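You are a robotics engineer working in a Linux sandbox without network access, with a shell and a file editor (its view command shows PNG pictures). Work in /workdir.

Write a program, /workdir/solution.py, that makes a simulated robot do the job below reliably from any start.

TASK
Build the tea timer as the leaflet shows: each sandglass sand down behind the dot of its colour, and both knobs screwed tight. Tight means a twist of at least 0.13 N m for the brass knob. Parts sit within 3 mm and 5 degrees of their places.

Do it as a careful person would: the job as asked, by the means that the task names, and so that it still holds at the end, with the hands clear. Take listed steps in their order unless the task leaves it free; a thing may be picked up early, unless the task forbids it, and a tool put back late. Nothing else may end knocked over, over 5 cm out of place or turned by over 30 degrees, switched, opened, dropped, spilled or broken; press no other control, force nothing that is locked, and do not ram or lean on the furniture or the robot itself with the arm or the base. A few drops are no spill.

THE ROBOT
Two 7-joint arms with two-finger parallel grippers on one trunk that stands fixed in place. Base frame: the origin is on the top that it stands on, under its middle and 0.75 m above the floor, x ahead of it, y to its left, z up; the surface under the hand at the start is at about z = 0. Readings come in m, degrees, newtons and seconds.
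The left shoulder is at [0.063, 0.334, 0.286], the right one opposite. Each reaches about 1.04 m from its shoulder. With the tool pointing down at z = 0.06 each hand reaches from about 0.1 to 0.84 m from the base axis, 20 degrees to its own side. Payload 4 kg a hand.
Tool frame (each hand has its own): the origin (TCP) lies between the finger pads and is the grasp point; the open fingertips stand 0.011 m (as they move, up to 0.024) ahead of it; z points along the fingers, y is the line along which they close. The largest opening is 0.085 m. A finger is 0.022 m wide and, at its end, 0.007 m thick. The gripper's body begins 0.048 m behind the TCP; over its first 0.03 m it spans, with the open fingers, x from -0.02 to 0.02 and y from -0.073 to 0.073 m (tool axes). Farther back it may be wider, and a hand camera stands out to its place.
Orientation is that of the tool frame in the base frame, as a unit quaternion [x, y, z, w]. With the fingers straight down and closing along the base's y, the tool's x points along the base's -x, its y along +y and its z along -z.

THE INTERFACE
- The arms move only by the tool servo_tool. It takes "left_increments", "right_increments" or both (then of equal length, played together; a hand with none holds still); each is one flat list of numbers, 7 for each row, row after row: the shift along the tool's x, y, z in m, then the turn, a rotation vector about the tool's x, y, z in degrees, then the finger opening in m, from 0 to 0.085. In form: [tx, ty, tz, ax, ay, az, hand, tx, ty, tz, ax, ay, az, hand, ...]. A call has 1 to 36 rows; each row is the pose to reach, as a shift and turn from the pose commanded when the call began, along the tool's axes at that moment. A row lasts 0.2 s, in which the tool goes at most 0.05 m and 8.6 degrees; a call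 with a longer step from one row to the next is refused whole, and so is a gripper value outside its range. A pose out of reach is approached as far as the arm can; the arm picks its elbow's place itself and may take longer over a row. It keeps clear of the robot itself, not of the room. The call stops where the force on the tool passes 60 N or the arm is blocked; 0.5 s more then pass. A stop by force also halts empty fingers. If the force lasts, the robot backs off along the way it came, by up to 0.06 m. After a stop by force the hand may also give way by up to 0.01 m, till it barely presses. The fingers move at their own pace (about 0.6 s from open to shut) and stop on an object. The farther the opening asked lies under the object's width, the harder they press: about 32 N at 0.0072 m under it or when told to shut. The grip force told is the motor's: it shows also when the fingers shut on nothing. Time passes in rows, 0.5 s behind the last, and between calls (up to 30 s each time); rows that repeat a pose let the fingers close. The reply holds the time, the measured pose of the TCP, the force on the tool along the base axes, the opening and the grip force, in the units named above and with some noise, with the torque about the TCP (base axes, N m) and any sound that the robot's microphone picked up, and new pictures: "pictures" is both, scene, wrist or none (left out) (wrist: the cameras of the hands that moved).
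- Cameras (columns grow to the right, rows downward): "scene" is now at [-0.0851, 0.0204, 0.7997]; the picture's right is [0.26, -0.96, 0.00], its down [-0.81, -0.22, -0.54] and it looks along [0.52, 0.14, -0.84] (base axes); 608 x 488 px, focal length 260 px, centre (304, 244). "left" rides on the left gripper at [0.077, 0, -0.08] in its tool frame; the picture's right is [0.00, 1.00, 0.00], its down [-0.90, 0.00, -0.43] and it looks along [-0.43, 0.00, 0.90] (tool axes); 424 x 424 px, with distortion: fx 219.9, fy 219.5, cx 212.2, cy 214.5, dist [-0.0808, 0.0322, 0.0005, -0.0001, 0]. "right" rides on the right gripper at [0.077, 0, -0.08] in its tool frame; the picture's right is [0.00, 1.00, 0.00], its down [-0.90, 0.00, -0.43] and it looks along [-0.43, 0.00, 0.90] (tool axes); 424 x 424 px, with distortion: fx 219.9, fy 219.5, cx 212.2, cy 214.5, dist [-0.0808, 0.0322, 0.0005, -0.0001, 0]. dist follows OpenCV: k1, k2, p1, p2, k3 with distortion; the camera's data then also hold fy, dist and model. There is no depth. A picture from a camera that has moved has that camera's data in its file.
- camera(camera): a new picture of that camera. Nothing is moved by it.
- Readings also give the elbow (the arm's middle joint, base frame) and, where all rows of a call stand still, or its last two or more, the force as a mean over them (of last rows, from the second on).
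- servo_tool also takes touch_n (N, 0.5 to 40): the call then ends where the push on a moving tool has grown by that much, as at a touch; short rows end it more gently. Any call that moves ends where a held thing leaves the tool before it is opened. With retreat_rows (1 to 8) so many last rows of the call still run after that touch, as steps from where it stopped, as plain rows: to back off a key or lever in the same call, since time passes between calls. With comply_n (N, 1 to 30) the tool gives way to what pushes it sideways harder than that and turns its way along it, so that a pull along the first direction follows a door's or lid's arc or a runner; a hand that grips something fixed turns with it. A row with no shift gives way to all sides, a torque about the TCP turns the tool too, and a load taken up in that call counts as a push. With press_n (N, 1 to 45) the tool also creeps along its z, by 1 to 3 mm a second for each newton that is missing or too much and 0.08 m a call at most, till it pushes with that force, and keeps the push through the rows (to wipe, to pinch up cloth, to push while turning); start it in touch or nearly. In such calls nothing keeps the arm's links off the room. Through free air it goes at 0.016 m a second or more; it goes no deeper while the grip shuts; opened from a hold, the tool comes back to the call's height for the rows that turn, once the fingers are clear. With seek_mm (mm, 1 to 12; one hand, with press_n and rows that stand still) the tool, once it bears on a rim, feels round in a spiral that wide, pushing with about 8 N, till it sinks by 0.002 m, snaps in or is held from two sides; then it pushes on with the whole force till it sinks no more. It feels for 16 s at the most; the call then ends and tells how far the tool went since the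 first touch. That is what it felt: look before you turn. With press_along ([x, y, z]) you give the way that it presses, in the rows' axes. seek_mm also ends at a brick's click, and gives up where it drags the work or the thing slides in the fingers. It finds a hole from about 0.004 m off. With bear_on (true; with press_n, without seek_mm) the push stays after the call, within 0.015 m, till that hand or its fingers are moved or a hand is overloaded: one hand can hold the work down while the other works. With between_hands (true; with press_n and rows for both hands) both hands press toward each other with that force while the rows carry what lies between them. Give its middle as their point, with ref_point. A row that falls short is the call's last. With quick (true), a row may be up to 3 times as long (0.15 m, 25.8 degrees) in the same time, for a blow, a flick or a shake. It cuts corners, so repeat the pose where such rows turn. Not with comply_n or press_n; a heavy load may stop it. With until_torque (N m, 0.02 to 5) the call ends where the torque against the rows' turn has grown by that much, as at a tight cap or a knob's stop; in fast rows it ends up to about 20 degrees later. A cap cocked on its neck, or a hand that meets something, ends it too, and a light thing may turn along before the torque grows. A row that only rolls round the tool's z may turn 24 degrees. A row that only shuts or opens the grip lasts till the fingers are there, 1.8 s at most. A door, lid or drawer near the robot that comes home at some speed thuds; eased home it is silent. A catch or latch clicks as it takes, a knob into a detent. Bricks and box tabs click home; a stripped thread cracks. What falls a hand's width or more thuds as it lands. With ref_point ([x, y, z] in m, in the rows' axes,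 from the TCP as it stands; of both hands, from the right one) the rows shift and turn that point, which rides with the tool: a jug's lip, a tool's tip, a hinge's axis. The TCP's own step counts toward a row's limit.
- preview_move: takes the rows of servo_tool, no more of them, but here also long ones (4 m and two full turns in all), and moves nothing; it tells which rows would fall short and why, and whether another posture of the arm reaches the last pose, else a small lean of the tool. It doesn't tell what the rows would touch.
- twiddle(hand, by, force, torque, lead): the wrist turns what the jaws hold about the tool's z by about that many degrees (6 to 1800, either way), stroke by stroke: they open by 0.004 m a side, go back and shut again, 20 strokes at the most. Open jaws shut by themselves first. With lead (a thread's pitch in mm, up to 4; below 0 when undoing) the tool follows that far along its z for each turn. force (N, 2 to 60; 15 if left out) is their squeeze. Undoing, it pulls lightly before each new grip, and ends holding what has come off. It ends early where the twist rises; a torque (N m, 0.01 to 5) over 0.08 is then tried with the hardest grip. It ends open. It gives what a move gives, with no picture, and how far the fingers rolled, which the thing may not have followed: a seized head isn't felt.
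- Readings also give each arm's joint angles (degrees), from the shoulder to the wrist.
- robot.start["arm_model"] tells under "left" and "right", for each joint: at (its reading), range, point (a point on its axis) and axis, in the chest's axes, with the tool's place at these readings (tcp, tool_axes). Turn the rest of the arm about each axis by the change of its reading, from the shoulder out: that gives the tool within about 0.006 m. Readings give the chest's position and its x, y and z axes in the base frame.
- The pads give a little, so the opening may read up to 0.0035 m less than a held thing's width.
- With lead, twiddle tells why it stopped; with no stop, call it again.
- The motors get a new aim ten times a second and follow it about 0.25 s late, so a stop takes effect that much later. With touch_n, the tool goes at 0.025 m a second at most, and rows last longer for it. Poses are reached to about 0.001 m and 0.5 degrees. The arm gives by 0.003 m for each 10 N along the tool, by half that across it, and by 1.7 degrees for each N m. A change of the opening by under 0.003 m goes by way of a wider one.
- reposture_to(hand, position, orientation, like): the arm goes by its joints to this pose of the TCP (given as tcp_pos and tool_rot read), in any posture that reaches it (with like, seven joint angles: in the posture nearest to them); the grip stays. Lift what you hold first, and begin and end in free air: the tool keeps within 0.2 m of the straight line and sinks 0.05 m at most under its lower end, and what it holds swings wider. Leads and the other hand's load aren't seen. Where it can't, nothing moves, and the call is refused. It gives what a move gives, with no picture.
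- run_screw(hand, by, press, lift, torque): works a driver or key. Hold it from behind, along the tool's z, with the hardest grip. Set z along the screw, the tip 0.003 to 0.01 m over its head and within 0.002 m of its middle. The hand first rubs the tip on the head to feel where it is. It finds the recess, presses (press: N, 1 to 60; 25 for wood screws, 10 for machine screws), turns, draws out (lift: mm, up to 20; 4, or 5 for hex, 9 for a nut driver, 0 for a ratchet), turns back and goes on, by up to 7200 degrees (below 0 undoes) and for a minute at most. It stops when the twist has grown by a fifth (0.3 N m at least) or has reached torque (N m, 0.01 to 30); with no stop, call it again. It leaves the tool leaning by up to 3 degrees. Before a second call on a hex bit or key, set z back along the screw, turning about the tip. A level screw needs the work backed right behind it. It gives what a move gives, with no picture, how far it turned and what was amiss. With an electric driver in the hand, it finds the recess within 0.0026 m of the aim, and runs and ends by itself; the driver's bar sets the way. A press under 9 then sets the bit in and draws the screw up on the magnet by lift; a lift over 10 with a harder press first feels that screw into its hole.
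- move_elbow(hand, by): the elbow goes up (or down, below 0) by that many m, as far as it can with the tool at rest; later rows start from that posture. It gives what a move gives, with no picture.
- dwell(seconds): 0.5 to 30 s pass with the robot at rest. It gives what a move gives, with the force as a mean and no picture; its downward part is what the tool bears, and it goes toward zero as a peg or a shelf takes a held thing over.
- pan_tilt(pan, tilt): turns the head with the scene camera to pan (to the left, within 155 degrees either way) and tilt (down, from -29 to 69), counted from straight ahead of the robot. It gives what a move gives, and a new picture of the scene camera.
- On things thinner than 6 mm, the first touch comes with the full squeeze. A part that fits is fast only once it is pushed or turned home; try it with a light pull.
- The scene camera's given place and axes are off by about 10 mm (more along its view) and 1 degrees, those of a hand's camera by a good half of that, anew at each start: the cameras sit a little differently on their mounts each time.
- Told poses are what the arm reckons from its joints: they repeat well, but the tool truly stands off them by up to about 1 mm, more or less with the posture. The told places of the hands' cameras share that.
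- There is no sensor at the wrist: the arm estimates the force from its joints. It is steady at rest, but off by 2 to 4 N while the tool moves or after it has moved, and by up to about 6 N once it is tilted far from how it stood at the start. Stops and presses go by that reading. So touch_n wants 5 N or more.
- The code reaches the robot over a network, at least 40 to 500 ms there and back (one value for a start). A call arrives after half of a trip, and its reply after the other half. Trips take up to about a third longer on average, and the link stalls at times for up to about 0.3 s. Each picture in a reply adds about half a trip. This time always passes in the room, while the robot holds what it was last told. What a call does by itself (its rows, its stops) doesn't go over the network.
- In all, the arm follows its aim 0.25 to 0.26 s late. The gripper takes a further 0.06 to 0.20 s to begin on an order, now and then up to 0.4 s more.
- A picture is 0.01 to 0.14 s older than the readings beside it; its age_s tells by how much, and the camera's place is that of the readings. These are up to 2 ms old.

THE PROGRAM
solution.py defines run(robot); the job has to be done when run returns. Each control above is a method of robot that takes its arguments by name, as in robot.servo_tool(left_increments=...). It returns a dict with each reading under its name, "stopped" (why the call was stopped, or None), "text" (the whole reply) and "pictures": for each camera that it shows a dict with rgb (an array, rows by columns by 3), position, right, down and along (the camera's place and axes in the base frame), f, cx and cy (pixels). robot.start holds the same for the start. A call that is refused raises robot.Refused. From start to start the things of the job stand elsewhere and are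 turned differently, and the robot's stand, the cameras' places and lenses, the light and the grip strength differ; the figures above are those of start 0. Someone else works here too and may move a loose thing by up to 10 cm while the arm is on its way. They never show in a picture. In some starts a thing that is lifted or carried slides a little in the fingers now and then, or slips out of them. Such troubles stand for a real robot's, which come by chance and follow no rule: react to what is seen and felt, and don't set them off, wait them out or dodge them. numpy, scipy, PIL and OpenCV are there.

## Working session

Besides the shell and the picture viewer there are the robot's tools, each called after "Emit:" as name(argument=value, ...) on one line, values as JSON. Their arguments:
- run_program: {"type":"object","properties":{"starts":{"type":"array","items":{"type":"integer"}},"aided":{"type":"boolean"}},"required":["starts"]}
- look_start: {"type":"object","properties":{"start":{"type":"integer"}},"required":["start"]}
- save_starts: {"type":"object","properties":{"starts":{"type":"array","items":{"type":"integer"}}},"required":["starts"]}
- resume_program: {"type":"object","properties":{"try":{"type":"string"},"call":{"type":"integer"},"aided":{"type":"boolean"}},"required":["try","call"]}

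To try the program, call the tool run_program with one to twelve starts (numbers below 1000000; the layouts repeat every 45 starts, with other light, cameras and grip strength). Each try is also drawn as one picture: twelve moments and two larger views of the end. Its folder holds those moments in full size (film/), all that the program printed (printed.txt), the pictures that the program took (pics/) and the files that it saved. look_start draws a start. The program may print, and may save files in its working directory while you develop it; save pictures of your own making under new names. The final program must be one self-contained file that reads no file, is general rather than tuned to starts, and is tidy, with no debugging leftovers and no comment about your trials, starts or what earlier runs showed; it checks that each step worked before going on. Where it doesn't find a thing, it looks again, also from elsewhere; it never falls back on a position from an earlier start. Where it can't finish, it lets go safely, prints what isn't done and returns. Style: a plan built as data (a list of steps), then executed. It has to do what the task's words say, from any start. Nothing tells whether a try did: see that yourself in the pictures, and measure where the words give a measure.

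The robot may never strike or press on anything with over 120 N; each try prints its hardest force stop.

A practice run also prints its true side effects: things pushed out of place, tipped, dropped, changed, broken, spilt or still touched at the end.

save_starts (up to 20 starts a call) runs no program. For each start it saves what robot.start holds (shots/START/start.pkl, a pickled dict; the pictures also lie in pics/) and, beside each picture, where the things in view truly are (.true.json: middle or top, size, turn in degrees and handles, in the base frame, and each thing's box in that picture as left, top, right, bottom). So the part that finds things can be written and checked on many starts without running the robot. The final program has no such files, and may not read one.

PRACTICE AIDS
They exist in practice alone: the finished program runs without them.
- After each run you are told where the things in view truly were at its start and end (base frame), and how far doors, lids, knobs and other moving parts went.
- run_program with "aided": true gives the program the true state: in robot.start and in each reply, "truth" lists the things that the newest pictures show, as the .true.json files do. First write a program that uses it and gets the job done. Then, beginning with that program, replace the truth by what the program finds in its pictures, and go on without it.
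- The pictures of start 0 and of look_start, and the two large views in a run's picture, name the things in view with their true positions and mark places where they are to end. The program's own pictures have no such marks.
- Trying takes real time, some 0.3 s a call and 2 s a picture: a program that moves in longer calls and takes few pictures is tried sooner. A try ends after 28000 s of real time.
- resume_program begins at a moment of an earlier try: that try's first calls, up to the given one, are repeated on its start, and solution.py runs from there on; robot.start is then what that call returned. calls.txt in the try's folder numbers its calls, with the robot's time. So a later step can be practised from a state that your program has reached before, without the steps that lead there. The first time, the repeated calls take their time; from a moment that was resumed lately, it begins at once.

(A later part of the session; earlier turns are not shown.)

Emit:
run_program(starts=[2,29,11,4,17], aided=true)

```text
start 2: the program ran to its end; ended at 1391 s after 473 calls; force stops 0; side effects: none; picture: runs/013_start2/film.png
truly, at the start (base frame, m): red sandglass middle [0.248, 0.267, 0.057], turned -91.0 degrees; green sandglass middle [0.282, 0.137, 0.048], turned -14.0 degrees; yellow sandglass middle [0.334, 0.245, 0.056], turned 145.0 degrees; turned pillar middle [0.362, -0.157, 0.05], turned -85.0 degrees; turned pillar middle [0.369, -0.242, 0.05], turned -85.0 degrees; walnut top plate middle [0.248, -0.212, 0.022], turned -85.0 degrees; brass knob middle [0.3, -0.154, 0.018], turned -180.0 degrees; brass knob middle [0.308, -0.235, 0.018], turned -141.0 degrees; kettle lid middle [0.506, -0.172, 0.207], turned to 80.0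 degrees (shut 0.0, open 80.0); kettle lid button middle [0.502, -0.195, 0.148], slid to -0.0 (shut 0.0, open 0.003); electric kettle middle [0.511, -0.14, 0.074], turned -99.0 degrees; tea timer leaflet middle [0.682, 0.155, 0.147], turned -90.0 degrees; kettle switch middle [0.501, -0.201, 0.016], turned to 0.0 degrees (shut 0.0, open 14.0); stoneware cup middle [0.468, -0.013, 0.035], turned 111.0 degrees; pillar board middle [0.301, -0.207, 0.012], turned -85.0 degrees; stoneware cup middle [0.469, 0.075, 0.035], turned 44.0 degrees
truly, at the end (base frame, m): red sandglass middle [0.293, -0.038, 0.066], turned -152.0 degrees; green sandglass middle [0.294, 0.042, 0.066], turned 0.0 degrees; yellow sandglass middle [0.294, 0.002, 0.066], turned 54.0 degrees; turned pillar middle [0.295, 0.073, 0.066], turned -56.0 degrees; turned pillar middle [0.292, -0.07, 0.066], turned -7.0 degrees; walnut top plate middle [0.293, 0.001, 0.114], turned -91.0 degrees; brass knob middle [0.295, 0.074, 0.129], turned 157.0 degrees; brass knob middle [0.292, -0.07, 0.129], turned -136.0 degrees
truly, parts that move: kettle lid turns from 0 (shut) to 80 (open) degrees: 80 at the start, 80 to 80 on the way, 80 at the end; kettle lid button slides from 0 (shut) to 3 (open) mm: -0 at the start, -0 to -0 on the way, -0 at the end; kettle switch turns from 0 (shut) to 14 (open) degrees: 0 at the start, 0 to 0 on the way, 0 at the end; earbud case lid turns from 0 (shut) to 100 (open) degrees: -0 at the start, -0 to -0 on the way, -0 at the end; top desk drawer slides from 0 (shut) to 360 (open) mm: 0 at the start, 0 to 0 on the way, 0 at the end
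Try 1 to screw the knob on the left rod tight: the knob does not come tight: the jaws are shut, and hold nothing.
Try 1 to screw the knob on the right rod tight: the knob does not come tight: the jaws are shut, and hold nothing.
Try 2 to screw the knob on the left rod tight: the knob does not come tight: the jaws are shut, and hold nothing.
The tea timer is built.
473 calls 140 pics 1390 s sim 2237 s real 57 s cpu

start 29: the program ran to its end; ended at 758 s after 389 calls; force stops 0; side effects: timer plate is still touched; picture: runs/013_start29/film.png
truly, at the start (base frame, m): red sandglass middle [0.286, 0.282, 0.057], turned -91.0 degrees; green sandglass middle [0.329, 0.206, 0.057], turned -91.0 degrees; yellow sandglass middle [0.391, 0.275, 0.057], turned -91.0 degrees; turned pillar middle [0.356, -0.2, 0.05], turned -89.0 degrees; turned pillar middle [0.357, -0.285, 0.05], turned -89.0 degrees; walnut top plate middle [0.239, -0.247, 0.022], turned -89.0 degrees; brass knob middle [0.303, -0.201, 0.018], turned -179.0 degrees; brass knob middle [0.3, -0.266, 0.018], turned -143.0 degrees; kettle lid middle [0.506, -0.172, 0.207], turned to 80.0 degrees (shut 0.0, open 80.0); kettle lid button middle [0.502, -0.195, 0.148], slid to -0.0 (shut 0.0, open 0.003); electric kettle middle [0.511, -0.14, 0.074], turned -99.0 degrees; kettle switch middle [0.501, -0.201, 0.016], turned to 0.0 degrees (shut 0.0, open 14.0); stoneware cup middle [0.468, -0.013, 0.035], turned 111.0 degrees; stoneware cup middle [0.469, 0.075, 0.035], turned 44.0 degrees; tea timer leaflet middle [0.682, 0.155, 0.147], turned -90.0 degrees; stoneware cup middle [0.568, -0.013, 0.035], turned -23.0 degrees
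truly, at the end (base frame, m): red sandglass middle [0.296, -0.039, 0.066], turned -136.0 degrees; green sandglass middle [0.296, 0.04, 0.066], turned -136.0 degrees; yellow sandglass middle [0.296, 0.0, 0.066], turned -91.0 degrees; turned pillar middle [0.295, 0.073, 0.066], turned -57.0 degrees; turned pillar middle [0.296, -0.072, 0.066], turned -158.0 degrees; walnut top plate middle [0.296, 0.0, 0.161], turned 90.0 degrees; brass knob middle [0.303, -0.201, 0.018], turned -179.0 degrees; brass knob middle [0.3, -0.266, 0.018], turned -143.0 degrees; slate timer foot middle [0.295, 0.0, 0.065], turned -90.0 degrees; kettle lid middle [0.506, -0.172, 0.207], turned to 80.0 degrees (shut 0.0, open 80.0); stoneware cup middle [0.468, -0.013, 0.035], turned 111.0 degrees; stoneware cup middle [0.469, 0.075, 0.035], turned 44.0 degrees; pillar board middle [0.292, -0.246, 0.012], turned -89.0 degrees; electric kettle middle [0.511, -0.14, 0.074], turned -99.0 degrees; sandglass board middle [0.335, 0.241, 0.008], turned -91.0 degrees; stoneware cup middle [0.568, -0.013, 0.035], turned -23.0 degrees
truly, parts that move: kettle lid turns from 0 (shut) to 80 (open) degrees: 80 at the start, 80 to 80 on the way, 80 at the end; kettle lid button slides from 0 (shut) to 3 (open) mm: -0 at the start, -0 to -0 on the way, -0 at the end; kettle switch turns from 0 (shut) to 14 (open) degrees: 0 at the start, 0 to 0 on the way, 0 at the end; top desk drawer slides from 0 (shut) to 360 (open) mm: 0 at the start, 0 to 0 on the way, 0 at the end; earbud case lid turns from 0 (shut) to 100 (open) degrees: -0 at the start, -0 to -0 on the way, -0 at the end; middle desk drawer slides from 0 (shut) to 360 (open) mm: 0 at the start, 0 to 0 on the way, 0 at the end
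Try 1 to lay the top plate on: the top plate does not go in as it is held.
Try 2 to lay the top plate on: the top plate does not go in as it is held.
Try 3 to lay the top plate on: there is no place to put the top plate down.
Try 4 to lay the top plate on: there is no place to put the top plate down.
Try 5 to lay the top plate on: there is no place to put the top plate down.
Not done: lay the top plate on; set a knob on the left rod; set a knob on the right rod; screw the knob on the left rod tight; screw the knob on the right rod tight; take the hands away.
389 calls 135 pics 758 s sim 1243 s real 56 s cpu

start 11: the program ran to its end; ended at 1437 s after 526 calls; force stops 0; side effects: none; picture: runs/013_start11/film.png
truly, at the start (base frame, m): red sandglass middle [0.251, 0.23, 0.02], turned 78.0 degrees; green sandglass middle [0.233, 0.178, 0.057], turned -81.0 degrees; yellow sandglass middle [0.282, 0.257, 0.057], turned -81.0 degrees; turned pillar middle [0.338, -0.206, 0.05], turned -89.0 degrees; turned pillar middle [0.339, -0.291, 0.05], turned -89.0 degrees; walnut top plate middle [0.22, -0.253, 0.022], turned -89.0 degrees; brass knob middle [0.345, -0.135, 0.01], turned -30.0 degrees; brass knob middle [0.277, -0.266, 0.018], turned -163.0 degrees; kettle lid middle [0.456, -0.172, 0.207], turned to 80.0 degrees (shut 0.0, open 80.0); kettle lid button middle [0.452, -0.195, 0.148], slid to -0.0 (shut 0.0, open 0.003); electric kettle middle [0.461, -0.14, 0.074], turned -99.0 degrees; kettle switch middle [0.451, -0.201, 0.016], turned to 0.0 degrees (shut 0.0, open 14.0); tea timer leaflet middle [0.632, 0.155, 0.147], turned -90.0 degrees; stoneware cup middle [0.518, -0.013, 0.035], turned -23.0 degrees; stoneware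 cup middle [0.419, 0.075, 0.035], turned 44.0 degrees; stoneware cup middle [0.527, 0.079, 0.035], turned -90.0 degrees
truly, at the end (base frame, m): red sandglass middle [0.246, -0.039, 0.066], turned -4.0 degrees; green sandglass middle [0.246, 0.041, 0.066], turned -140.0 degrees; yellow sandglass middle [0.246, 0.001, 0.066], turned -156.0 degrees; turned pillar middle [0.245, 0.073, 0.066], turned -21.0 degrees; turned pillar middle [0.245, -0.071, 0.066], turned -89.0 degrees; walnut top plate middle [0.245, 0.0, 0.114], turned 90.0 degrees; brass knob middle [0.245, 0.073, 0.129], turned 25.0 degrees; brass knob middle [0.246, -0.071, 0.129], turned 98.0 degrees
truly, parts that move: kettle lid turns from 0 (shut) to 80 (open) degrees: 80 at the start, 80 to 80 on the way, 80 at the end; kettle lid button slides from 0 (shut) to 3 (open) mm: -0 at the start, -0 to -0 on the way, -0 at the end; kettle switch turns from 0 (shut) to 14 (open) degrees: 0 at the start, 0 to 0 on the way, 0 at the end; earbud case lid turns from 0 (shut) to 100 (open) degrees: -0 at the start, -0 to -0 on the way, -0 at the end
Try 1 to screw the knob on the left rod tight: the knob does not come tight: the jaws are shut, and hold nothing.
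Try 1 to screw the knob on the right rod tight: the knob does not come tight: the jaws are shut, and hold nothing.
Try 2 to screw the knob on the left rod tight: the knob does not come tight: the jaws are shut, and hold nothing.
Try 2 to screw the knob on the right rod tight: the knob does not come tight: the jaws are shut, and hold nothing.
Try 3 to screw the knob on the right rod tight: the knob does not come tight: the jaws are shut, and hold nothing.
The tea timer is built.
526 calls 147 pics 1437 s sim 2253 s real 62 s cpu

start 4: the program ran to its end; ended at 1287 s after 475 calls; force stops 0; side effects: none; picture: runs/013_start4/film.png
truly, at the start (base frame, m): red sandglass middle [0.268, 0.369, 0.057], turned -89.0 degrees; green sandglass middle [0.312, 0.226, 0.048], turned -179.0 degrees; yellow sandglass middle [0.373, 0.365, 0.057], turned -89.0 degrees; turned pillar middle [0.336, -0.09, 0.05], turned -95.0 degrees; turned pillar middle [0.329, -0.174, 0.05], turned -95.0 degrees; walnut top plate middle [0.215, -0.125, 0.022], turned -95.0 degrees; brass knob middle [0.283, -0.029, 0.014], turned -4.0 degrees; brass knob middle [0.281, -0.132, 0.018], turned 138.0 degrees; kettle lid middle [0.506, -0.072, 0.207], turned to 80.0 degrees (shut 0.0, open 80.0); kettle lid button middle [0.502, -0.095, 0.148], slid to -0.0 (shut 0.0, open 0.003); electric kettle middle [0.511, -0.04, 0.074], turned -99.0 degrees; stoneware cup middle [0.468, 0.087, 0.035], turned 111.0 degrees; slate timer foot middle [0.295, 0.1, 0.065], turned -90.0 degrees; earbud case lid middle [0.432, 0.546, 0.02], turned to -0.0 degrees (shut 0.0, open 100.0); kettle switch middle [0.501, -0.101, 0.016], turned to 0.0 degrees (shut 0.0, open 14.0); stoneware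 cup middle [0.469, 0.175, 0.035], turned 44.0 degrees
truly, at the end (base frame, m): red sandglass middle [0.296, 0.061, 0.066], turned 120.0 degrees; green sandglass middle [0.295, 0.141, 0.066], turned -104.0 degrees; yellow sandglass middle [0.295, 0.101, 0.066], turned -29.0 degrees; turned pillar middle [0.295, 0.172, 0.066], turned -50.0 degrees; turned pillar middle [0.295, 0.029, 0.066], turned -33.0 degrees; walnut top plate middle [0.295, 0.101, 0.114], turned -90.0 degrees; brass knob middle [0.295, 0.172, 0.129], turned -90.0 degrees; brass knob middle [0.295, 0.028, 0.129], turned 78.0 degrees
truly, parts that move: kettle lid turns from 0 (shut) to 80 (open) degrees: 80 at the start, 80 to 80 on the way, 80 at the end; kettle lid button slides from 0 (shut) to 3 (open) mm: -0 at the start, -0 to -0 on the way, -0 at the end; earbud case lid turns from 0 (shut) to 100 (open) degrees: -0 at the start, -0 to -0 on the way, -0 at the end; kettle switch turns from 0 (shut) to 14 (open) degrees: 0 at the start, 0 to 0 on the way, 0 at the end; top desk drawer slides from 0 (shut) to 360 (open) mm: 0 at the start, 0 to 0 on the way, 0 at the end
Try 1 to screw the knob on the left rod tight: the knob does not come tight: the jaws are shut, and hold nothing.
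Try 1 to screw the knob on the right rod tight: the knob does not come tight: the jaws are shut, and hold nothing.
Try 2 to screw the knob on the left rod tight: the knob does not come tight: the jaws are shut, and hold nothing.
Try 2 to screw the knob on the right rod tight: the knob does not come tight: the jaws are shut, and hold nothing.
Try 3 to screw the knob on the right rod tight: the knob does not come tight: the jaws are shut, and hold nothing.
The tea timer is built.
475 calls 135 pics 1286 s sim 2089 s real 54 s cpu

start 17: the program ran to its end; ended at 673 s after 302 calls; force stops 0; side effects: timer plate is still touched; picture: runs/013_start17/film.png
truly, at the start (base frame, m): red sandglass middle [0.199, 0.179, 0.056], turned -42.0 degrees; green sandglass middle [0.26, 0.014, 0.027], turned 153.0 degrees; yellow sandglass middle [0.284, 0.17, 0.057], turned -86.0 degrees; turned pillar middle [0.289, -0.278, 0.05], turned -77.0 degrees; turned pillar middle [0.308, -0.361, 0.05], turned -77.0 degrees; walnut top plate middle [0.184, -0.348, 0.022], turned -77.0 degrees; brass knob middle [0.238, -0.29, 0.018], turned -167.0 degrees; brass knob middle [0.26, -0.411, 0.018], turned -87.0 degrees; kettle lid middle [0.456, -0.272, 0.207], turned to 80.0 degrees (shut 0.0, open 80.0); kettle lid button middle [0.452, -0.295, 0.148], slid to -0.0 (shut 0.0, open 0.003); tea timer leaflet middle [0.632, 0.055, 0.147], turned -90.0 degrees; electric kettle middle [0.461, -0.24, 0.074], turned -99.0 degrees; kettle switch middle [0.451, -0.301, 0.016], turned to 0.0 degrees (shut 0.0, open 14.0); stoneware cup middle [0.527, -0.021, 0.035], turned -90.0 degrees; stoneware cup middle [0.419, -0.025, 0.035], turned 44.0 degrees;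 stoneware cup middle [0.518, -0.113, 0.035], turned -23.0 degrees
truly, at the end (base frame, m): red sandglass middle [0.244, -0.14, 0.066], turned 21.0 degrees; green sandglass middle [0.24, -0.06, 0.066], turned -130.0 degrees; yellow sandglass middle [0.242, -0.1, 0.066], turned 172.0 degrees; turned pillar middle [0.239, -0.028, 0.066], turned -96.0 degrees; turned pillar middle [0.247, -0.171, 0.066], turned -93.0 degrees; walnut top plate middle [0.315, -0.218, 0.306], turned -72.0 degrees; brass knob middle [0.238, -0.29, 0.018], turned -167.0 degrees; brass knob middle [0.26, -0.411, 0.018], turned -87.0 degrees; kettle lid middle [0.456, -0.272, 0.207], turned to 80.0 degrees (shut 0.0, open 80.0); kettle lid button middle [0.452, -0.295, 0.148], slid to -0.0 (shut 0.0, open 0.003); slate timer foot middle [0.243, -0.1, 0.065], turned -87.0 degrees; stoneware cup middle [0.419, -0.113, 0.035], turned 111.0 degrees; electric kettle middle [0.461, -0.24, 0.074], turned -99.0 degrees; stoneware cup middle [0.419, -0.025, 0.035], turned 44.0 degrees; pillar board middle [0.236, -0.337, 0.012], turned -77.0 degrees; stoneware cup middle [0.518, -0.113, 0.035], turned -23.0 degrees
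truly, parts that move: kettle lid turns from 0 (shut) to 80 (open) degrees: 80 at the start, 80 to 80 on the way, 80 at the end; kettle lid button slides from 0 (shut) to 3 (open) mm: -0 at the start, -0 to -0 on the way, -0 at the end; kettle switch turns from 0 (shut) to 14 (open) degrees: 0 at the start, 0 to 0 on the way, 0 at the end; earbud case lid turns from 0 (shut) to 100 (open) degrees: -0 at the start, -0 to -0 on the way, -0 at the end
Try 1 to lay the top plate on: reposture_to was refused: it found no way there; nothing moved.
Try 2 to lay the top plate on: there is no place to put the top plate down.
Try 3 to lay the top plate on: there is no place to put the top plate down.
Try 4 to lay the top plate on: there is no place to put the top plate down.
Try 5 to lay the top plate on: there is no place to put the top plate down.
Not done: lay the top plate on; set a knob on the left rod; set a knob on the right rod; screw the knob on the left rod tight; screw the knob on the right rod tight; take the hands away.
302 calls 96 pics 672 s sim 948 s real 46 s cpu
```

```bash
cd /workdir
cp -r src src_013; grep -v "let go\|review\|choose" runs/013_start29/log.txt | sed -n '3,200p' | cut -c1-175 | awk '/picked/{n++} n>=6' | head -24; echo; grep -A14 "twiddle" runs/013_start2/log.txt | grep "^.*\] twiddle\|seated" | cut -c1-170 | head -14
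```

```text
[262 t508] picked left open 0.0401 grip 24.8 in hand [ 0.  -0.8 14.6] [ -0.2   0.4 -57.3]
[267 t515]   gauge foot [295.6  -1.2] -0.3 s0.58 part 0.47 wide 0.68 [-4.2  0.3 14.9] 0.4 off [-1.5  5.3 45.7] err[-0.7  4.3 -0.9] tilt 1/0
[271 t518]   gauge foot [295.6  -1.2] -0.2 s0.45 part 0.47 wide 0.58 [-3.4  0.2 14.2] -0.4 off [ 0.1 -0.7 30. ] err[-0.1  3.2  0.4] tilt 1/1
[272 t522]   lower True 21.8 F [0.5 0.8 0. ] at [295.3  -1.6 136.3]
[273 t523]   PRESS {} F [-0.6  2.5  8. ] at [295.5  -1.7 136.2]
[275 t523]   gauge foot [295.5  -1.2] -0.3 s0.47 part 0.49 wide 0.65 [-10.1   1.   16. ] 2.9 off [-0.9  6.1 20. ] err[-1.3  9.9 -1.6] tilt 3/0
[276 t525]   slide off [ 0.9  0.4 -4.2] [ 50.3  23.7  -3.7 107.4  -1.2  47.1  36.4]
[278 t525]   gauge foot [295.8  -1.4] -0.5 s0.48 part 0.52 wide 0.64 [-9.7  0.8 16. ] 2.7 off [ 0.8  0.2 24.8] err[-1.3  9.8 -2.8] tilt 0/2
[280 t529]   lower True 19.4 F [0.4 0.1 0.9] at [295.8  -1.2 133.9]
[281 t546]   PRESS {'seek_mm': 2} F [-0.5  1.7  8.5] at [298.2  -0.7 132.9]
[283 t548]   lower True 18.4 F [ 1.2  0.  -0.6] at [296.9  -1.2 132.9]
[285 t548]   gauge foot [295.6  -1.4] -0.4 s0.41 part 0.43 wide 0.61 [-9.4  1.1 15. ] 5.3 off [ 0.9 -0.1 19.5] err[-1.4  9.6 -2.1] tilt 3/0
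[288 t550]   gauge foot [295.8  -1.5] -0.4 s0.49 part 0.48 wide 0.54 [-9.4  0.8 14.9] 4.3 off [-0.8 -0.3 29.1] err[-0.9  9.3 -2.5] tilt 1/3
[290 t555]   lower True 19.2 F [0.  0.4 0.8] at [295.8  -1.1 133.7]
[291 t572]   PRESS {'seek_mm': 3} F [-3.3  0.8  7.4] at [294.9   0.8 133.2]
[292 t574]   lower True 18.6 F [ 1.1 -1.9 -0.2] at [296.5   0.7 133.1]
[294 t574]   gauge foot [295.9  -1.4] -0.6 s0.40 part 0.38 wide 0.53 [-11.4   0.9  14.4] 7.2 off [ 0.4  4.1 19. ] err[-0.6 11.7 -2.7] tilt 3/1
[297 t575]   gauge foot [296.   -1.8] -0.9 s0.50 part 0.52 wide 0.63 [-9.8  1.1 14. ] 6.1 off [ 0.5 -1.  29.5] err[-1.4  9.4 -3.2] tilt 1/3
[299 t580]   lower True 19.0 F [ 0.4 -1.6  2.1] at [296.1  -1.3 133.5]
[300 t597]   PRESS {'seek_mm': 4} F [1.5 3.  6.1] at [296.   -1.3 133.1]
[301 t598]   lower True 18.6 F [ 0.4  0.  -1.1] at [294.8  -0.8 133.1]
[303 t598]   gauge foot [295.7  -1.5] -0.7 s0.38 part 0.23 wide 0.58 [-10.1   1.4  16.9] 6.9 off [-1.3  0.6 15.8] err[-1.5 10.2 -5.9] tilt 1/1
[304 t601] RAISE insert the top plate does not go in as it is held
[332 t667]   slide off [ 1.1  0.  -1.8] [ 39.   45.3 -43.6 114.   48.7  41.1 -23.9]

[381 t911] twiddle 720.0 None [293.7  72.9 149.3] foot [293.3  -0.3] 0.5 s0.59
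[387 t923] twiddle 0.0 the jaws are shut, and hold nothing [289.3  72.5 199.6] foot [294.7   0.2] 0.8 s0.54
[397 t999] twiddle 720.0 None [293.5 -72.5 150.4] foot [295.2   0.3] 0.6 s0.88
[403 t1062] twiddle 720.0 None [292.3 -71.4 149.7] foot [294.   -0.1] -0.3 s0.87
[409 t1074] twiddle 0.0 the jaws are shut, and hold nothing [292.5 -75.2 199.2] foot [293.6  -0.8] -0.9 s0.71
[419 t1148] twiddle 720.0 None [294.4  73.8 148.8] foot [292.2   0.3] -0.8 s0.61
[425 t1209] twiddle 720.0 None [294.6  73.6 150.1] foot [292.    1.2] -1.0 s0.61
[431 t1220] twiddle 0.0 the jaws are shut, and hold nothing [290.7  73.1 197.4] foot [292.3   0.9] -0.9 s0.50
[441 t1298] twiddle 720.0 None [292.2 -70.4 149.4] foot [293.6   0.8] -0.8 s0.79
[447 t1323] twiddle 21.0 the twist at the wrist rose to the torque asked for [292.6 -70.8 151.4] foot [293.8   0.6] -0.8 s0.73
[456 t1338] seated True 0.81 [-0.3 -0.   0.2] err[ 0.9 -1.2 -0. ] tilt 0/0 foot [294.    0.8] -0.7 s0.72
[462 t1362] twiddle 32.0 the twist at the wrist rose to the torque asked for [295.2  74.  151.8] foot [293.8   0.9] -0.6 s0.76
[472 t1383] seated True 0.79 [ 0.1 -0.5  0.7] err[-1.2 -0.3  0.3] tilt 0/0 foot [292.1   2.1] -1.2 s0.76
```

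```bash
cd /workdir && wc -l src/*.py && cat src/00_head.py src/10_geometry.py src/70_job.py
```

```text
   40 src/00_head.py
  106 src/10_geometry.py
  140 src/20_arm.py
  197 src/30_view.py
  134 src/40_parts.py
  123 src/45_find.py
  210 src/50_rig.py
  202 src/60_bench.py
  386 src/70_job.py
   37 src/80_plan.py
 1575 total
"""Builds the tea timer of the leaflet: sandglasses, pillars, top plate, knobs.

The job is the list PLAN at the end of this file. Every part is found with the hand
cameras, picked with a grasp that also suits its place, measured in the fingers, lowered
by touch and looked at again. Lengths are in metres and angles in degrees unless a table
says otherwise; a pose is a 4 x 4 matrix in the base frame.
"""
import contextlib
import itertools
from collections import namedtuple
from dataclasses import dataclass

import cv2
import numpy as np
from scipy import ndimage
from scipy.optimize import least_squares
from scipy.sparse.csgraph import dijkstra
from scipy.spatial.transform import Rotation

MM = 1e-3
X, Y, Z = np.eye(3)
HANDS = ("left", "right")


class Trouble(Exception):
    """A step did not work out as planned."""


class NoWay(Trouble):
    """An arm cannot get to where it is wanted; nothing has moved."""


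class FootMoved(Trouble):
    """The foot does not show where it was."""


class Missing(Trouble):
    """A part has been looked for everywhere in vain."""


# ---------------------------------------------------------------- geometry

def shift(offset):
    offset = np.asarray(offset, float)
    pose = np.tile(np.eye(4), offset.shape[:-1] + (1, 1))
    pose[..., :3, 3] = offset
    return pose


def spin(vector):
    """Poses that turn by rotation vectors (radians)."""
    vector = np.asarray(vector, float)
    pose = shift(np.zeros_like(vector))
    matrices = Rotation.from_rotvec(vector.reshape(-1, 3)).as_matrix()
    pose[..., :3, :3] = matrices.reshape(vector.shape + (3,))
    return pose


def turn(axis, degrees):
    return spin(np.radians(degrees)[..., None] * axis)


def rotation_vector(pose):
    matrices = pose[..., :3, :3]
    return Rotation.from_matrix(matrices.reshape(-1, 3, 3)).as_rotvec().reshape(matrices.shape[:-1])


def nudge(six):
    """A small shift and turn, given as six numbers."""
    return shift(six[..., :3]) @ spin(six[..., 3:])


def carry(pose, points):
    return points @ np.swapaxes(pose[..., :3, :3], -1, -2) + pose[..., None, :3, 3]


def length(vector):
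    return np.linalg.norm(vector, axis=-1)


def unit(vector):
    return vector / np.maximum(length(vector), 1e-12)[..., None]


def angle(first, second):
    return np.degrees(np.arccos(np.clip(np.sum(unit(first) * unit(second), -1), -1, 1)))


def along(point, axis):
    """Poses at the points with z along the axes, and x pointing upward where it can."""
    axis = unit(np.asarray(axis, float))
    side = unit(np.cross(axis, np.where(np.abs(axis[..., 2:]) > 0.95, X, Z)))
    pose = shift(point + 0 * axis)
    pose[..., :3, :3] = np.stack([np.cross(side, axis), side, axis], -1)
    return pose


def raised(poses, height):
    return shift(Z * height) @ poses


def backed(poses, way):
    return poses @ shift(-Z * way)


def between(start, end, count):
    """Even steps from one pose to another, the first left out."""
    step = np.linalg.inv(start) @ end
    six = np.r_[step[:3, 3], rotation_vector(step)]
    return start @ nudge(np.arange(1, count + 1)[:, None] / count * six)


# A box of half sizes `half`, widened by `radius` round its z and by `pad` all over.
Solid = namedtuple("Solid", "pose half radius pad", defaults=(0.0, 0.0))


def box(low, high, frame=np.eye(4)):
    low, high = np.array(low), np.array(high)
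    return Solid(frame @ shift((low + high) / 2), (high - low) / 2)


def drum(frame, radius, low, high):
    return Solid(frame @ shift(Z * (low + high) / 2), Z * (high - low) / 2, radius)


def capsule(start, end, radius):
    start, end = np.array(start), np.array(end)
    return Solid(along((start + end) / 2, end - start), Z * length(end - start) / 2, 0.0, radius)


def distance(points, solids):
    """How far each point is from the nearest of the solids."""
    flat = points.reshape(-1, 3).T.astype(np.float32)
    nearest = np.full(flat.shape[1], 9.0, np.float32)
    for solid in solids:
        pose = solid.pose.astype(np.float32)
        x, y, z = np.abs(pose[:3, :3].T @ (flat - pose[:3, 3:])) - np.float32(solid.half)[:, None]
        flank = _outside(x, y) - np.float32(solid.radius)
        np.minimum(nearest, _outside(flank, z) - np.float32(solid.pad), out=nearest)
    return nearest.reshape(points.shape[:-1])


def _outside(a, b):
    return np.sqrt(np.maximum(a, 0) ** 2 + np.maximum(b, 0) ** 2) + np.minimum(np.maximum(a, b), 0)


# ---------------------------------------------------------------- the job

HOVER = 0.06          # the hand comes and goes along its own axis, from this far back
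LIFT = 0.07
OVERHEAD = 0.155      # parts are carried in with their lower end this high
SQUEEZE = 0.009       # the opening asked for lies this much under a part's width
TIGHT = 0.2           # N m
PITCH = 0.001
DETOUR = 6.0          # the cost of a pass from hand to hand
MEETING_POINTS = ((0.3, 0, 0.27), (0.38, 0, 0.34))

# A part in the fingers: the hand, its kind and its pose in the tool frame.
Held = namedtuple("Held", "hand kind pose")
# A way to pick a part up, the opening of the fingers as they come, and whether that grasp suits the seat.
Pick = namedtuple("Pick", "cost hand way opening direct")
NO_PICK = Pick(np.inf, None, OUT_OF_REACH, None, False)


def cheapest(*options):
    return min(options, key=lambda option: option.cost)


def upright(kind, poses):
    """The same poses of a round part with x pointing up, as far as it can."""
    return poses if kind is PLATE else along(poses[..., :3, 3], poses[..., :3, 2])


def spun(kind, poses):
    """The poses turned about the part's axis in every way that lets the fingers close level."""
    every = (upright(kind, np.array(poses))[:, None] @ turn(Z, kind.spins)).reshape(-1, 4, 4)
    return every[(np.abs(every[:, 2, 2]) > 0.98) | (np.abs(every[:, 2, 1]) < 0.1)]


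def covering(kind, pose):
    """Balls round a held part, in the tool frame."""
    points = points_mm(range(-75, 76, 15), (-9, 9), [0]) if kind is PLATE else kind.solid.half * np.linspace(-0.8, 0.8, 7)[:, None]
    return np.c_[carry(pose, points), np.full(len(points), 0.015)]


class Job:
    def __init__(self, robot, plan):
        self.bench = Bench(robot, [step.seat.kind for step in plan if step.action is Job.build])
        self.rig = self.bench.rig
        self.held = None
        self.last_place = None

    def survey(self, _):
        self.bench.survey()
        self.last_place = self.bench.foot[:3, 3]

    # ---- picking

    def way_down(self, hand, kind, in_hand, goals, solids):
        """The best way to set a part down at one of the goals and to leave it there."""
        tools = spun(kind, goals) @ np.linalg.inv(in_hand)
        on_timer = distance(goals[0][:3, 3] * (1, 1, 0), self.bench.timer()) <= 0
        rise = OVERHEAD - lowest(kind, goals[0]) if on_timer else LIFT
        return self.rig.easiest(hand, tools, [raised(tools, rise), backed(tools, HOVER)], hand_balls(kind.width + 0.007), solids)

    def way_to_seat(self, hand, in_hand, seat):
        return self.way_down(hand, seat.kind, in_hand, [self.bench.seat_pose(seat)], self.rig.obstacles(hand, alone=True))

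    def way_up(self, hand, part, grasp):
        """The best way to pick a part up with this grasp, from above."""
        tools, best = spun(part.kind, [part.pose]) @ grasp.pose, NO_PICK
        tools, solids = tools[angle(tools[:, :3, 2], -Z) < 40], self.rig.obstacles(hand, alone=True)
        for extra, opening in ((0, part.kind.width + 0.018), (1.5, part.kind.width + 0.008)):
            if len(tools) and extra < best.cost - 1:
                way = self.rig.easiest(hand, tools, [backed(tools, HOVER), raised(tools, LIFT)], hand_balls(opening), solids)
                best = cheapest(best, Pick(way.cost + extra + grasp.cost, hand, way, opening, False))
        return best

    def choose(self, part, seat):
        """The best pick: one that takes the part straight to its seat, or else any that gets it off the table."""
        best = NO_PICK
        with self.bench.without(part):
            for grasp, hand in itertools.product(part.kind.grasps, HANDS):
                pick = self.way_up(hand, part, grasp) if grasp.cost + 1 < best.cost else NO_PICK
                if pick.cost < best.cost:
                    down = self.way_to_seat(hand, np.linalg.inv(grasp.pose), seat)
                    best = cheapest(best, pick._replace(cost=pick.cost + down.cost, direct=True))
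            for grasp, hand in itertools.product(part.kind.holds, HANDS):
                if grasp.cost + DETOUR < best.cost:
                    pick = self.way_up(hand, part, grasp)
                    best = cheapest(best, pick._replace(cost=pick.cost + DETOUR))
        if not best.hand:
            raise NoWay(f"no hand can take the {part.kind.name} as it lies")
        return best

    def close_on(self, hand, kind, tool, leeway):
        """Moves the open fingers in by touch and shuts them. They may stop short by the leeway."""
        rig, opening = self.rig, self.rig.opening[hand]
        rig.slide(hand, backed(tool, 0.04))
        if rig.slide(hand, tool, 0.003, touch_n=7):
            rig.slide(hand, backed(rig.pose(hand), 0.002))
        if length(rig.pose(hand)[:3, 3] - tool[:3, 3]) > leeway or abs(rig.grip(hand, kind.width - SQUEEZE) - kind.width) > 0.005:
            rig.grip(hand, opening)
            rig.slide(hand, backed(rig.pose(hand), HOVER), 0.008)
            raise Trouble(f"the fingers did not get round the {kind.name}")

    def pick(self, part, views, pick):
        rig, bench, hand, kind = self.rig, self.bench, pick.hand, part.kind
        rig.park(other(hand))
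        rig.grip(hand, pick.opening)
        rig.travel(hand, pick.way.ends[0])
        self.last_place = part.pose[:3, 3]
        with bench.without(part):
            view, solids = bench.snap(hand), bench.solids()
        if fit(kind.pieces, part.pose, [view], (2, 2, 1, 0.3, 0.3, 1), solids, spans=(3, 2)).support < 0.2:
            raise Trouble(f"the {kind.name} is no longer where it was seen")
        again = fit(kind.pieces, part.pose, views + [view], (2, 2, 2, 0.01, 0.01, 0.01), solids, spans=(3, 2, 2))
        self.close_on(hand, kind, shift(again.pose[:3, 3] - part.pose[:3, 3]) @ pick.way.pose, 0.009)
        bench.forget(part)
        bench.unused.remove(kind)
        self.hold(hand, kind, np.linalg.inv(rig.pose(hand)) @ upright(kind, again.pose))
        rig.slide(hand, raised(rig.pose(hand), 0.02), 0.004)
        rig.slide(hand, raised(rig.pose(hand), LIFT - 0.02))
        self.check_grip()

    def hold(self, hand, kind, pose):
        self.held = Held(hand, kind, pose)
        self.rig.load[hand] = covering(kind, pose)

    def held_pose(self):
        return self.rig.pose(self.held.hand) @ self.held.pose

    def height(self):
        return self.held_pose()[2, 3]

    def empty_hand(self):
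        self.last_place = self.held_pose()[:3, 3]
        self.bench.unused.append(self.held.kind)
        self.rig.load[self.held.hand], self.held = NOTHING, None

    def let_go(self):
        """Opens the fingers just clear of the part and draws the hand back."""
        hand, kind, _ = self.held
        self.empty_hand()
        self.rig.grip(hand, kind.width + 0.007)
        self.rig.slide(hand, backed(self.rig.pose(hand), HOVER), 0.008)

    def check_grip(self):
        hand, kind, _ = self.held
        if self.rig.state[hand + "_opening"] < kind.width - 0.006:
            self.empty_hand()
            raise Trouble(f"the {kind.name} slipped out of the fingers")

    def measure(self, views):
        """Finds anew how the part sits between the pads, where it can only have slid or swung. The first view decides."""
        hand, kind, pose = self.held
        tool, timer = self.rig.pose(hand), self.bench.timer()

        def fitted(start, slid, swung):
            found = fit(kind.pieces, start, views, (slid, 1.5, slid, 0.2, swung, 0.2), timer, tool, sway=0.2).pose
            return Fit(found, borne_out(kind.pieces, found, views[0], timer))

        found = fitted(tool @ pose, 3, 1 if kind is KNOB else 3)
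        if found.support < 0.55:
            starts = [raised(tool, -sunk) @ turn(Y, swung) @ pose for sunk in (0, 0.007) for swung in range(-35, 36, 7)]
            wide = max((fitted(start, 6, 8) for start in starts), key=lambda found: found.support)
            found = wide if wide.support > max(found.support + 0.15, FOUND) else found
        if found.support > 0.25:
            self.hold(hand, kind, np.linalg.inv(tool) @ found.pose)

    def meeting(self, seat):
        """The ways of the giving and of the taking hand to a place in the air where the part can pass between them."""
        rig, (giver, kind, pose) = self.rig, self.held
        taker, room = other(giver), rig.stand + rig.scenery()
        grasp = min(kind.grasps, key=lambda grasp: grasp.cost + self.way_to_seat(taker, np.linalg.inv(grasp.pose), seat).cost)
        places = np.array([shift(point) @ leaning for point in MEETING_POINTS for leaning in leanings((20, 45, 65, 90), 30)])
        parts = places[:, None] @ turn(Z, kind.spins)
        gives, takes = parts @ np.linalg.inv(pose), parts @ grasp.pose
        rough = sum(rig.arms[hand].postures(tools[:, ::2], room)[1].min((1, 2)) for hand, tools in ((giver, gives), (taker, takes)))
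        best = (OUT_OF_REACH, OUT_OF_REACH)
        for i in np.argsort(rough)[:20]:
            give = rig.easiest(giver, gives[i], [backed(gives[i], HOVER)], rig.balls(giver), room)
            if give.cost < best[0].cost + best[1].cost:
                arm = [solid for joints in (give.joints, *give.ends) for solid in rig.arms[giver].solids(joints, kind.width)]
                take = rig.easiest(taker, takes[i], [backed(takes[i], HOVER)], hand_balls(kind.width + 0.012), room + arm)
                best = min(best, (give, take), key=lambda pair: pair[0].cost + pair[1].cost)
        if not np.isfinite(best[1].cost):
            raise NoWay(f"the hands cannot pass the {kind.name} between them")
        return best

    def hand_over(self, seat):
        """Passes the part to the other hand, which takes it the way its seat needs."""
        rig, (giver, kind, pose) = self.rig, self.held
        taker, (give, take) = other(giver), self.meeting(seat)
        rig.park(taker)
        rig.travel(giver, give.joints)
        rig.grip(taker, kind.width + 0.012)
        rig.travel(taker, take.ends[0])
        self.check_grip()
        self.measure([self.bench.snap(taker)])
        self.close_on(taker, kind, self.held_pose() @ np.linalg.inv(give.pose @ pose) @ take.pose, 0.004)
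        in_hand = np.linalg.inv(rig.pose(taker)) @ self.held_pose()
        self.let_go()
        self.bench.unused.remove(kind)
        self.hold(taker, kind, in_hand @ turn(Z, -np.degrees(np.arctan2(in_hand[1, 0], in_hand[1, 1]))))
        self.check_grip()

    def put_aside(self):
        """Sets a part that is still in the fingers down on a free place beside the foot, upright or lying."""
        if not self.held:
            return
        rig, bench, (hand, kind, pose) = self.rig, self.bench, self.held
        rests = [np.eye(4)] + ([] if kind is PLATE else leanings([90], 45))
        spots = [bench.foot @ shift((x, y, 0)) for x in (-0.085, 0.085) for y in (0, 0.05, -0.05)]
        goals = np.array([spot @ raised(rest, -lowest(kind, rest)) @ turn(Z, 90) for spot in spots for rest in rests])
        goals = goals[distance(carry(goals, kind.inside), rig.stand + bench.solids()[1:]).min(-1) > 0.025]
        way = self.way_down(hand, kind, pose, goals, rig.obstacles(hand, alone=True)) if len(goals) else OUT_OF_REACH
        if not np.isfinite(way.cost):
            raise NoWay(f"there is no place to put the {kind.name} down")
        rig.park(other(hand))
        rig.travel(hand, way.ends[0])
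        self.check_grip()
        rig.slide(hand, raised(way.pose, 0.025))
        rig.slide(hand, raised(way.pose, -0.01), 0.0015, touch_n=6)
        self.check_grip()
        bench.loose.append(Sighting(kind, self.held_pose(), 0.0))
        self.let_go()

    def fetch(self, seat):
        """Gets a part into a hand that can bring it to its seat."""
        part, views = self.bench.locate(seat.kind, self.last_place)
        pick = self.choose(part, seat)
        self.pick(part, views, pick)
        if not pick.direct:
            self.hand_over(seat)

    # ---- placing

    def bring(self, seat):
        """Carries the held part over its seat, and has the other hand's camera watch from the side."""
        rig, bench, (hand, kind, pose) = self.rig, self.bench, self.held
        rig.park(other(hand))
        way = self.way_to_seat(hand, pose, seat)
        if not np.isfinite(way.cost):
            raise NoWay(f"the {kind.name} cannot be brought to its seat as it is held")
        rig.travel(hand, way.ends[0])
        self.check_grip()
        target = bench.seat_pose(seat._replace(height=lowest(kind, shift(Z * seat.entry)) + 0.01))[:3, 3]
        reserved = [solid for joints in (way.joints, way.ends[1]) for solid in rig.arms[hand].solids(joints, kind.width)]
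        if not rig.face(other(hand), target, 0.21, (45, 58, 70), lambda rays: 3 - 3 * np.abs(rays @ way.pose[:3, 1]), reserved):
            raise NoWay(f"the {other(hand)} camera gets no view of the seat")

    def gauge(self, seat):
        """Measures the held part against the timer, with the cameras of both hands."""
        bench, (hand, kind, _) = self.bench, self.held
        views, screens = [bench.snap(other(hand)), bench.snap(hand)], [placed(kind, self.held_pose())]
        if not bench.track_foot(views, screens):
            raise FootMoved("the foot is no longer where it was seen")
        for view in views:
            bench.anchor(view, bench.seat_pose(seat._replace(height=seat.entry))[:3, 3], screens)
        self.measure(views)
        return views

    def aim(self, seat, height):
        """The tool's pose that holds the part straight over its seat, its middle at this height."""
        goal = self.bench.seat_pose(seat._replace(height=height))
        spin_now = np.degrees(rotation_vector(np.linalg.inv(goal) @ self.held_pose()))[2]
        if self.held.kind is PLATE:
            spin_now = 180 * np.round(spin_now / 180)
        return goal @ turn(Z, spin_now) @ np.linalg.inv(self.held.pose)

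    def align(self, seat):
        """Brings the part over its entry, till a fresh look has next to nothing to correct."""
        for _ in range(4):
            self.rig.slide(self.held.hand, self.aim(seat, seat.entry + 0.007), 0.008)
            self.check_grip()
            before = self.aim(seat, seat.entry)
            views = self.gauge(seat)
            if length(self.aim(seat, seat.entry)[:3, 3] - before[:3, 3]) < 0.0015:
                break
        return views

    def lower(self, seat):
        """Lowers the part till it touches, slowly where it enters and where it comes to sit."""
        for height, stride in ((seat.entry - 0.004, 0.001), (seat.height + 0.004, 0.003), (seat.height - 0.006, 0.001)):
            if height < self.height() and self.rig.slide(self.held.hand, self.aim(seat, height), stride, touch_n=6):
                break
        self.check_grip()

    def press(self, **options):
        hand = self.held.hand
        self.rig.hold_still(hand, press_n=8, press_along=(-self.rig.pose(hand)[2, :3]).tolist(), **options)
        self.check_grip()

    def insert(self, seat):
        rig, (hand, kind, _) = self.rig, self.held
        self.bring(seat)
        self.gauge(seat)
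        rig.slide(hand, self.aim(seat, self.height()), 0.005)
        for attempt in range(4):
            if kind.sign(kind, self.aim(seat, seat.entry + 0.007) @ self.held.pose, self.align(seat)[0], []) < -0.5:
                self.hold(hand, kind, self.held.pose @ turn(X, 180))
                break
            self.lower(seat)
            if self.height() > seat.height + 0.002:
                self.press(**({"seek_mm": 1 + attempt} if attempt else {}))
                if self.height() < seat.entry - 0.003:
                    self.lower(seat)
            self.gauge(seat)
            if self.height() < seat.height + 0.0022:
                return
        rig.slide(hand, raised(rig.pose(hand), OVERHEAD - lowest(kind, self.held_pose())), 0.005)
        raise Trouble(f"the {kind.name} does not go in as it is held")

    def seated(self, seat, views):
        """Whether the views show the part of a seat in its place, and where they show it."""
        bench = self.bench
        bench.track_foot(views, [placed(seat.kind, bench.seat_pose(seat))])
        goal = bench.seat_pose(seat)
        solids = [solid for solid in bench.timer() if length(solid.pose[:3, 3] - goal[:3, 3]) > 0.012]
        lean = 0.5 if seat.kind in (KNOB, PLATE) else 3
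        pose, support = fit(seat.kind.pieces, goal, views, (2, 2, 2, lean, lean, 1), solids)
        off = pose[:3, 3] - goal[:3, 3]
        return support > 0.35 and length(off[:2]) < 0.003 and abs(off[2]) < 0.003 and angle(pose[:3, 2], Z) < 5, pose

    def verify(self, seat):
        """Looks whether the part sits, and once more from other sides before it says no."""
        bench = self.bench
        good, pose = self.seated(seat, [bench.snap(hand) for hand in HANDS])
        if not good:
            bench.loose.append(Sighting(seat.kind, pose, 0.0))
            views = bench.inspect(bench.seat_pose(seat)[:3, 3], 0.2)
            with bench.without(bench.loose[-1]):
                if not self.seated(seat, views)[0]:
                    raise Trouble(f"the {seat.kind.name} does not sit in its place")
            bench.loose.pop()
        bench.unused.remove(seat.kind)
        bench.built[seat[:2]] = seat

    def build(self, seat):
        self.put_aside()
        self.fetch(seat)
        try:
            self.insert(seat)
        except FootMoved:
            hand = self.held.hand
            self.rig.slide(hand, raised(self.rig.pose(hand), OVERHEAD - lowest(seat.kind, self.held_pose())), 0.005)
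            self.bench.find_foot(other(hand))
            self.insert(seat)
        self.let_go()
        self.verify(seat)

    # ---- screwing

    def tighten(self, seat):
        rig, bench = self.rig, self.bench
        grasp, opening = raised(cheapest(*KNOB.grasps).pose, 0.0015), KNOB.width + 0.012
        tools = spun(KNOB, [bench.seat_pose(seat)]) @ grasp
        ways = {hand: rig.easiest(hand, tools, [backed(tools, HOVER), tools @ turn(Z, 170)], hand_balls(opening),
                                  rig.obstacles(hand, alone=True)) for hand in HANDS}
        hand = min(HANDS, key=lambda name: ways[name].cost)
        if not np.isfinite(ways[hand].cost):
            raise NoWay("no hand can turn the knob")
        on_foot = np.linalg.inv(bench.foot) @ ways[hand].pose
        rig.park(other(hand))
        rig.grip(hand, opening)
        rig.travel(hand, ways[hand].ends[0])
        for _ in range(6):
            if not bench.track_foot([bench.snap(hand)]):
                bench.find_foot(hand)
                raise FootMoved("the foot is no longer where it was seen")
            tool = bench.foot @ on_foot
            rig.slide(hand, backed(tool, 0.03))
            rig.slide(hand, tool, 0.003, touch_n=7)
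            stopped = rig.call("twiddle", hand=hand, by=720, force=15, torque=TIGHT, lead=PITCH / MM)
            rig.opening[hand] = rig.state[hand + "_opening"]
            rig.slide(hand, backed(rig.pose(hand), 0.03))
            rig.slide(hand, backed(tool, HOVER))
            if stopped:
                break
        if "torque asked for" not in str(stopped):
            raise Trouble(f"the knob does not come tight: {stopped}")
        if not self.seated(seat, bench.inspect(bench.seat_pose(seat)[:3, 3], 0.2))[0]:
            raise Trouble("the knob is not down on the plate")
        bench.built[seat[:2]] = seat

    def finish(self, _):
        self.put_aside()
        for hand in HANDS:
            self.rig.park(hand)
```

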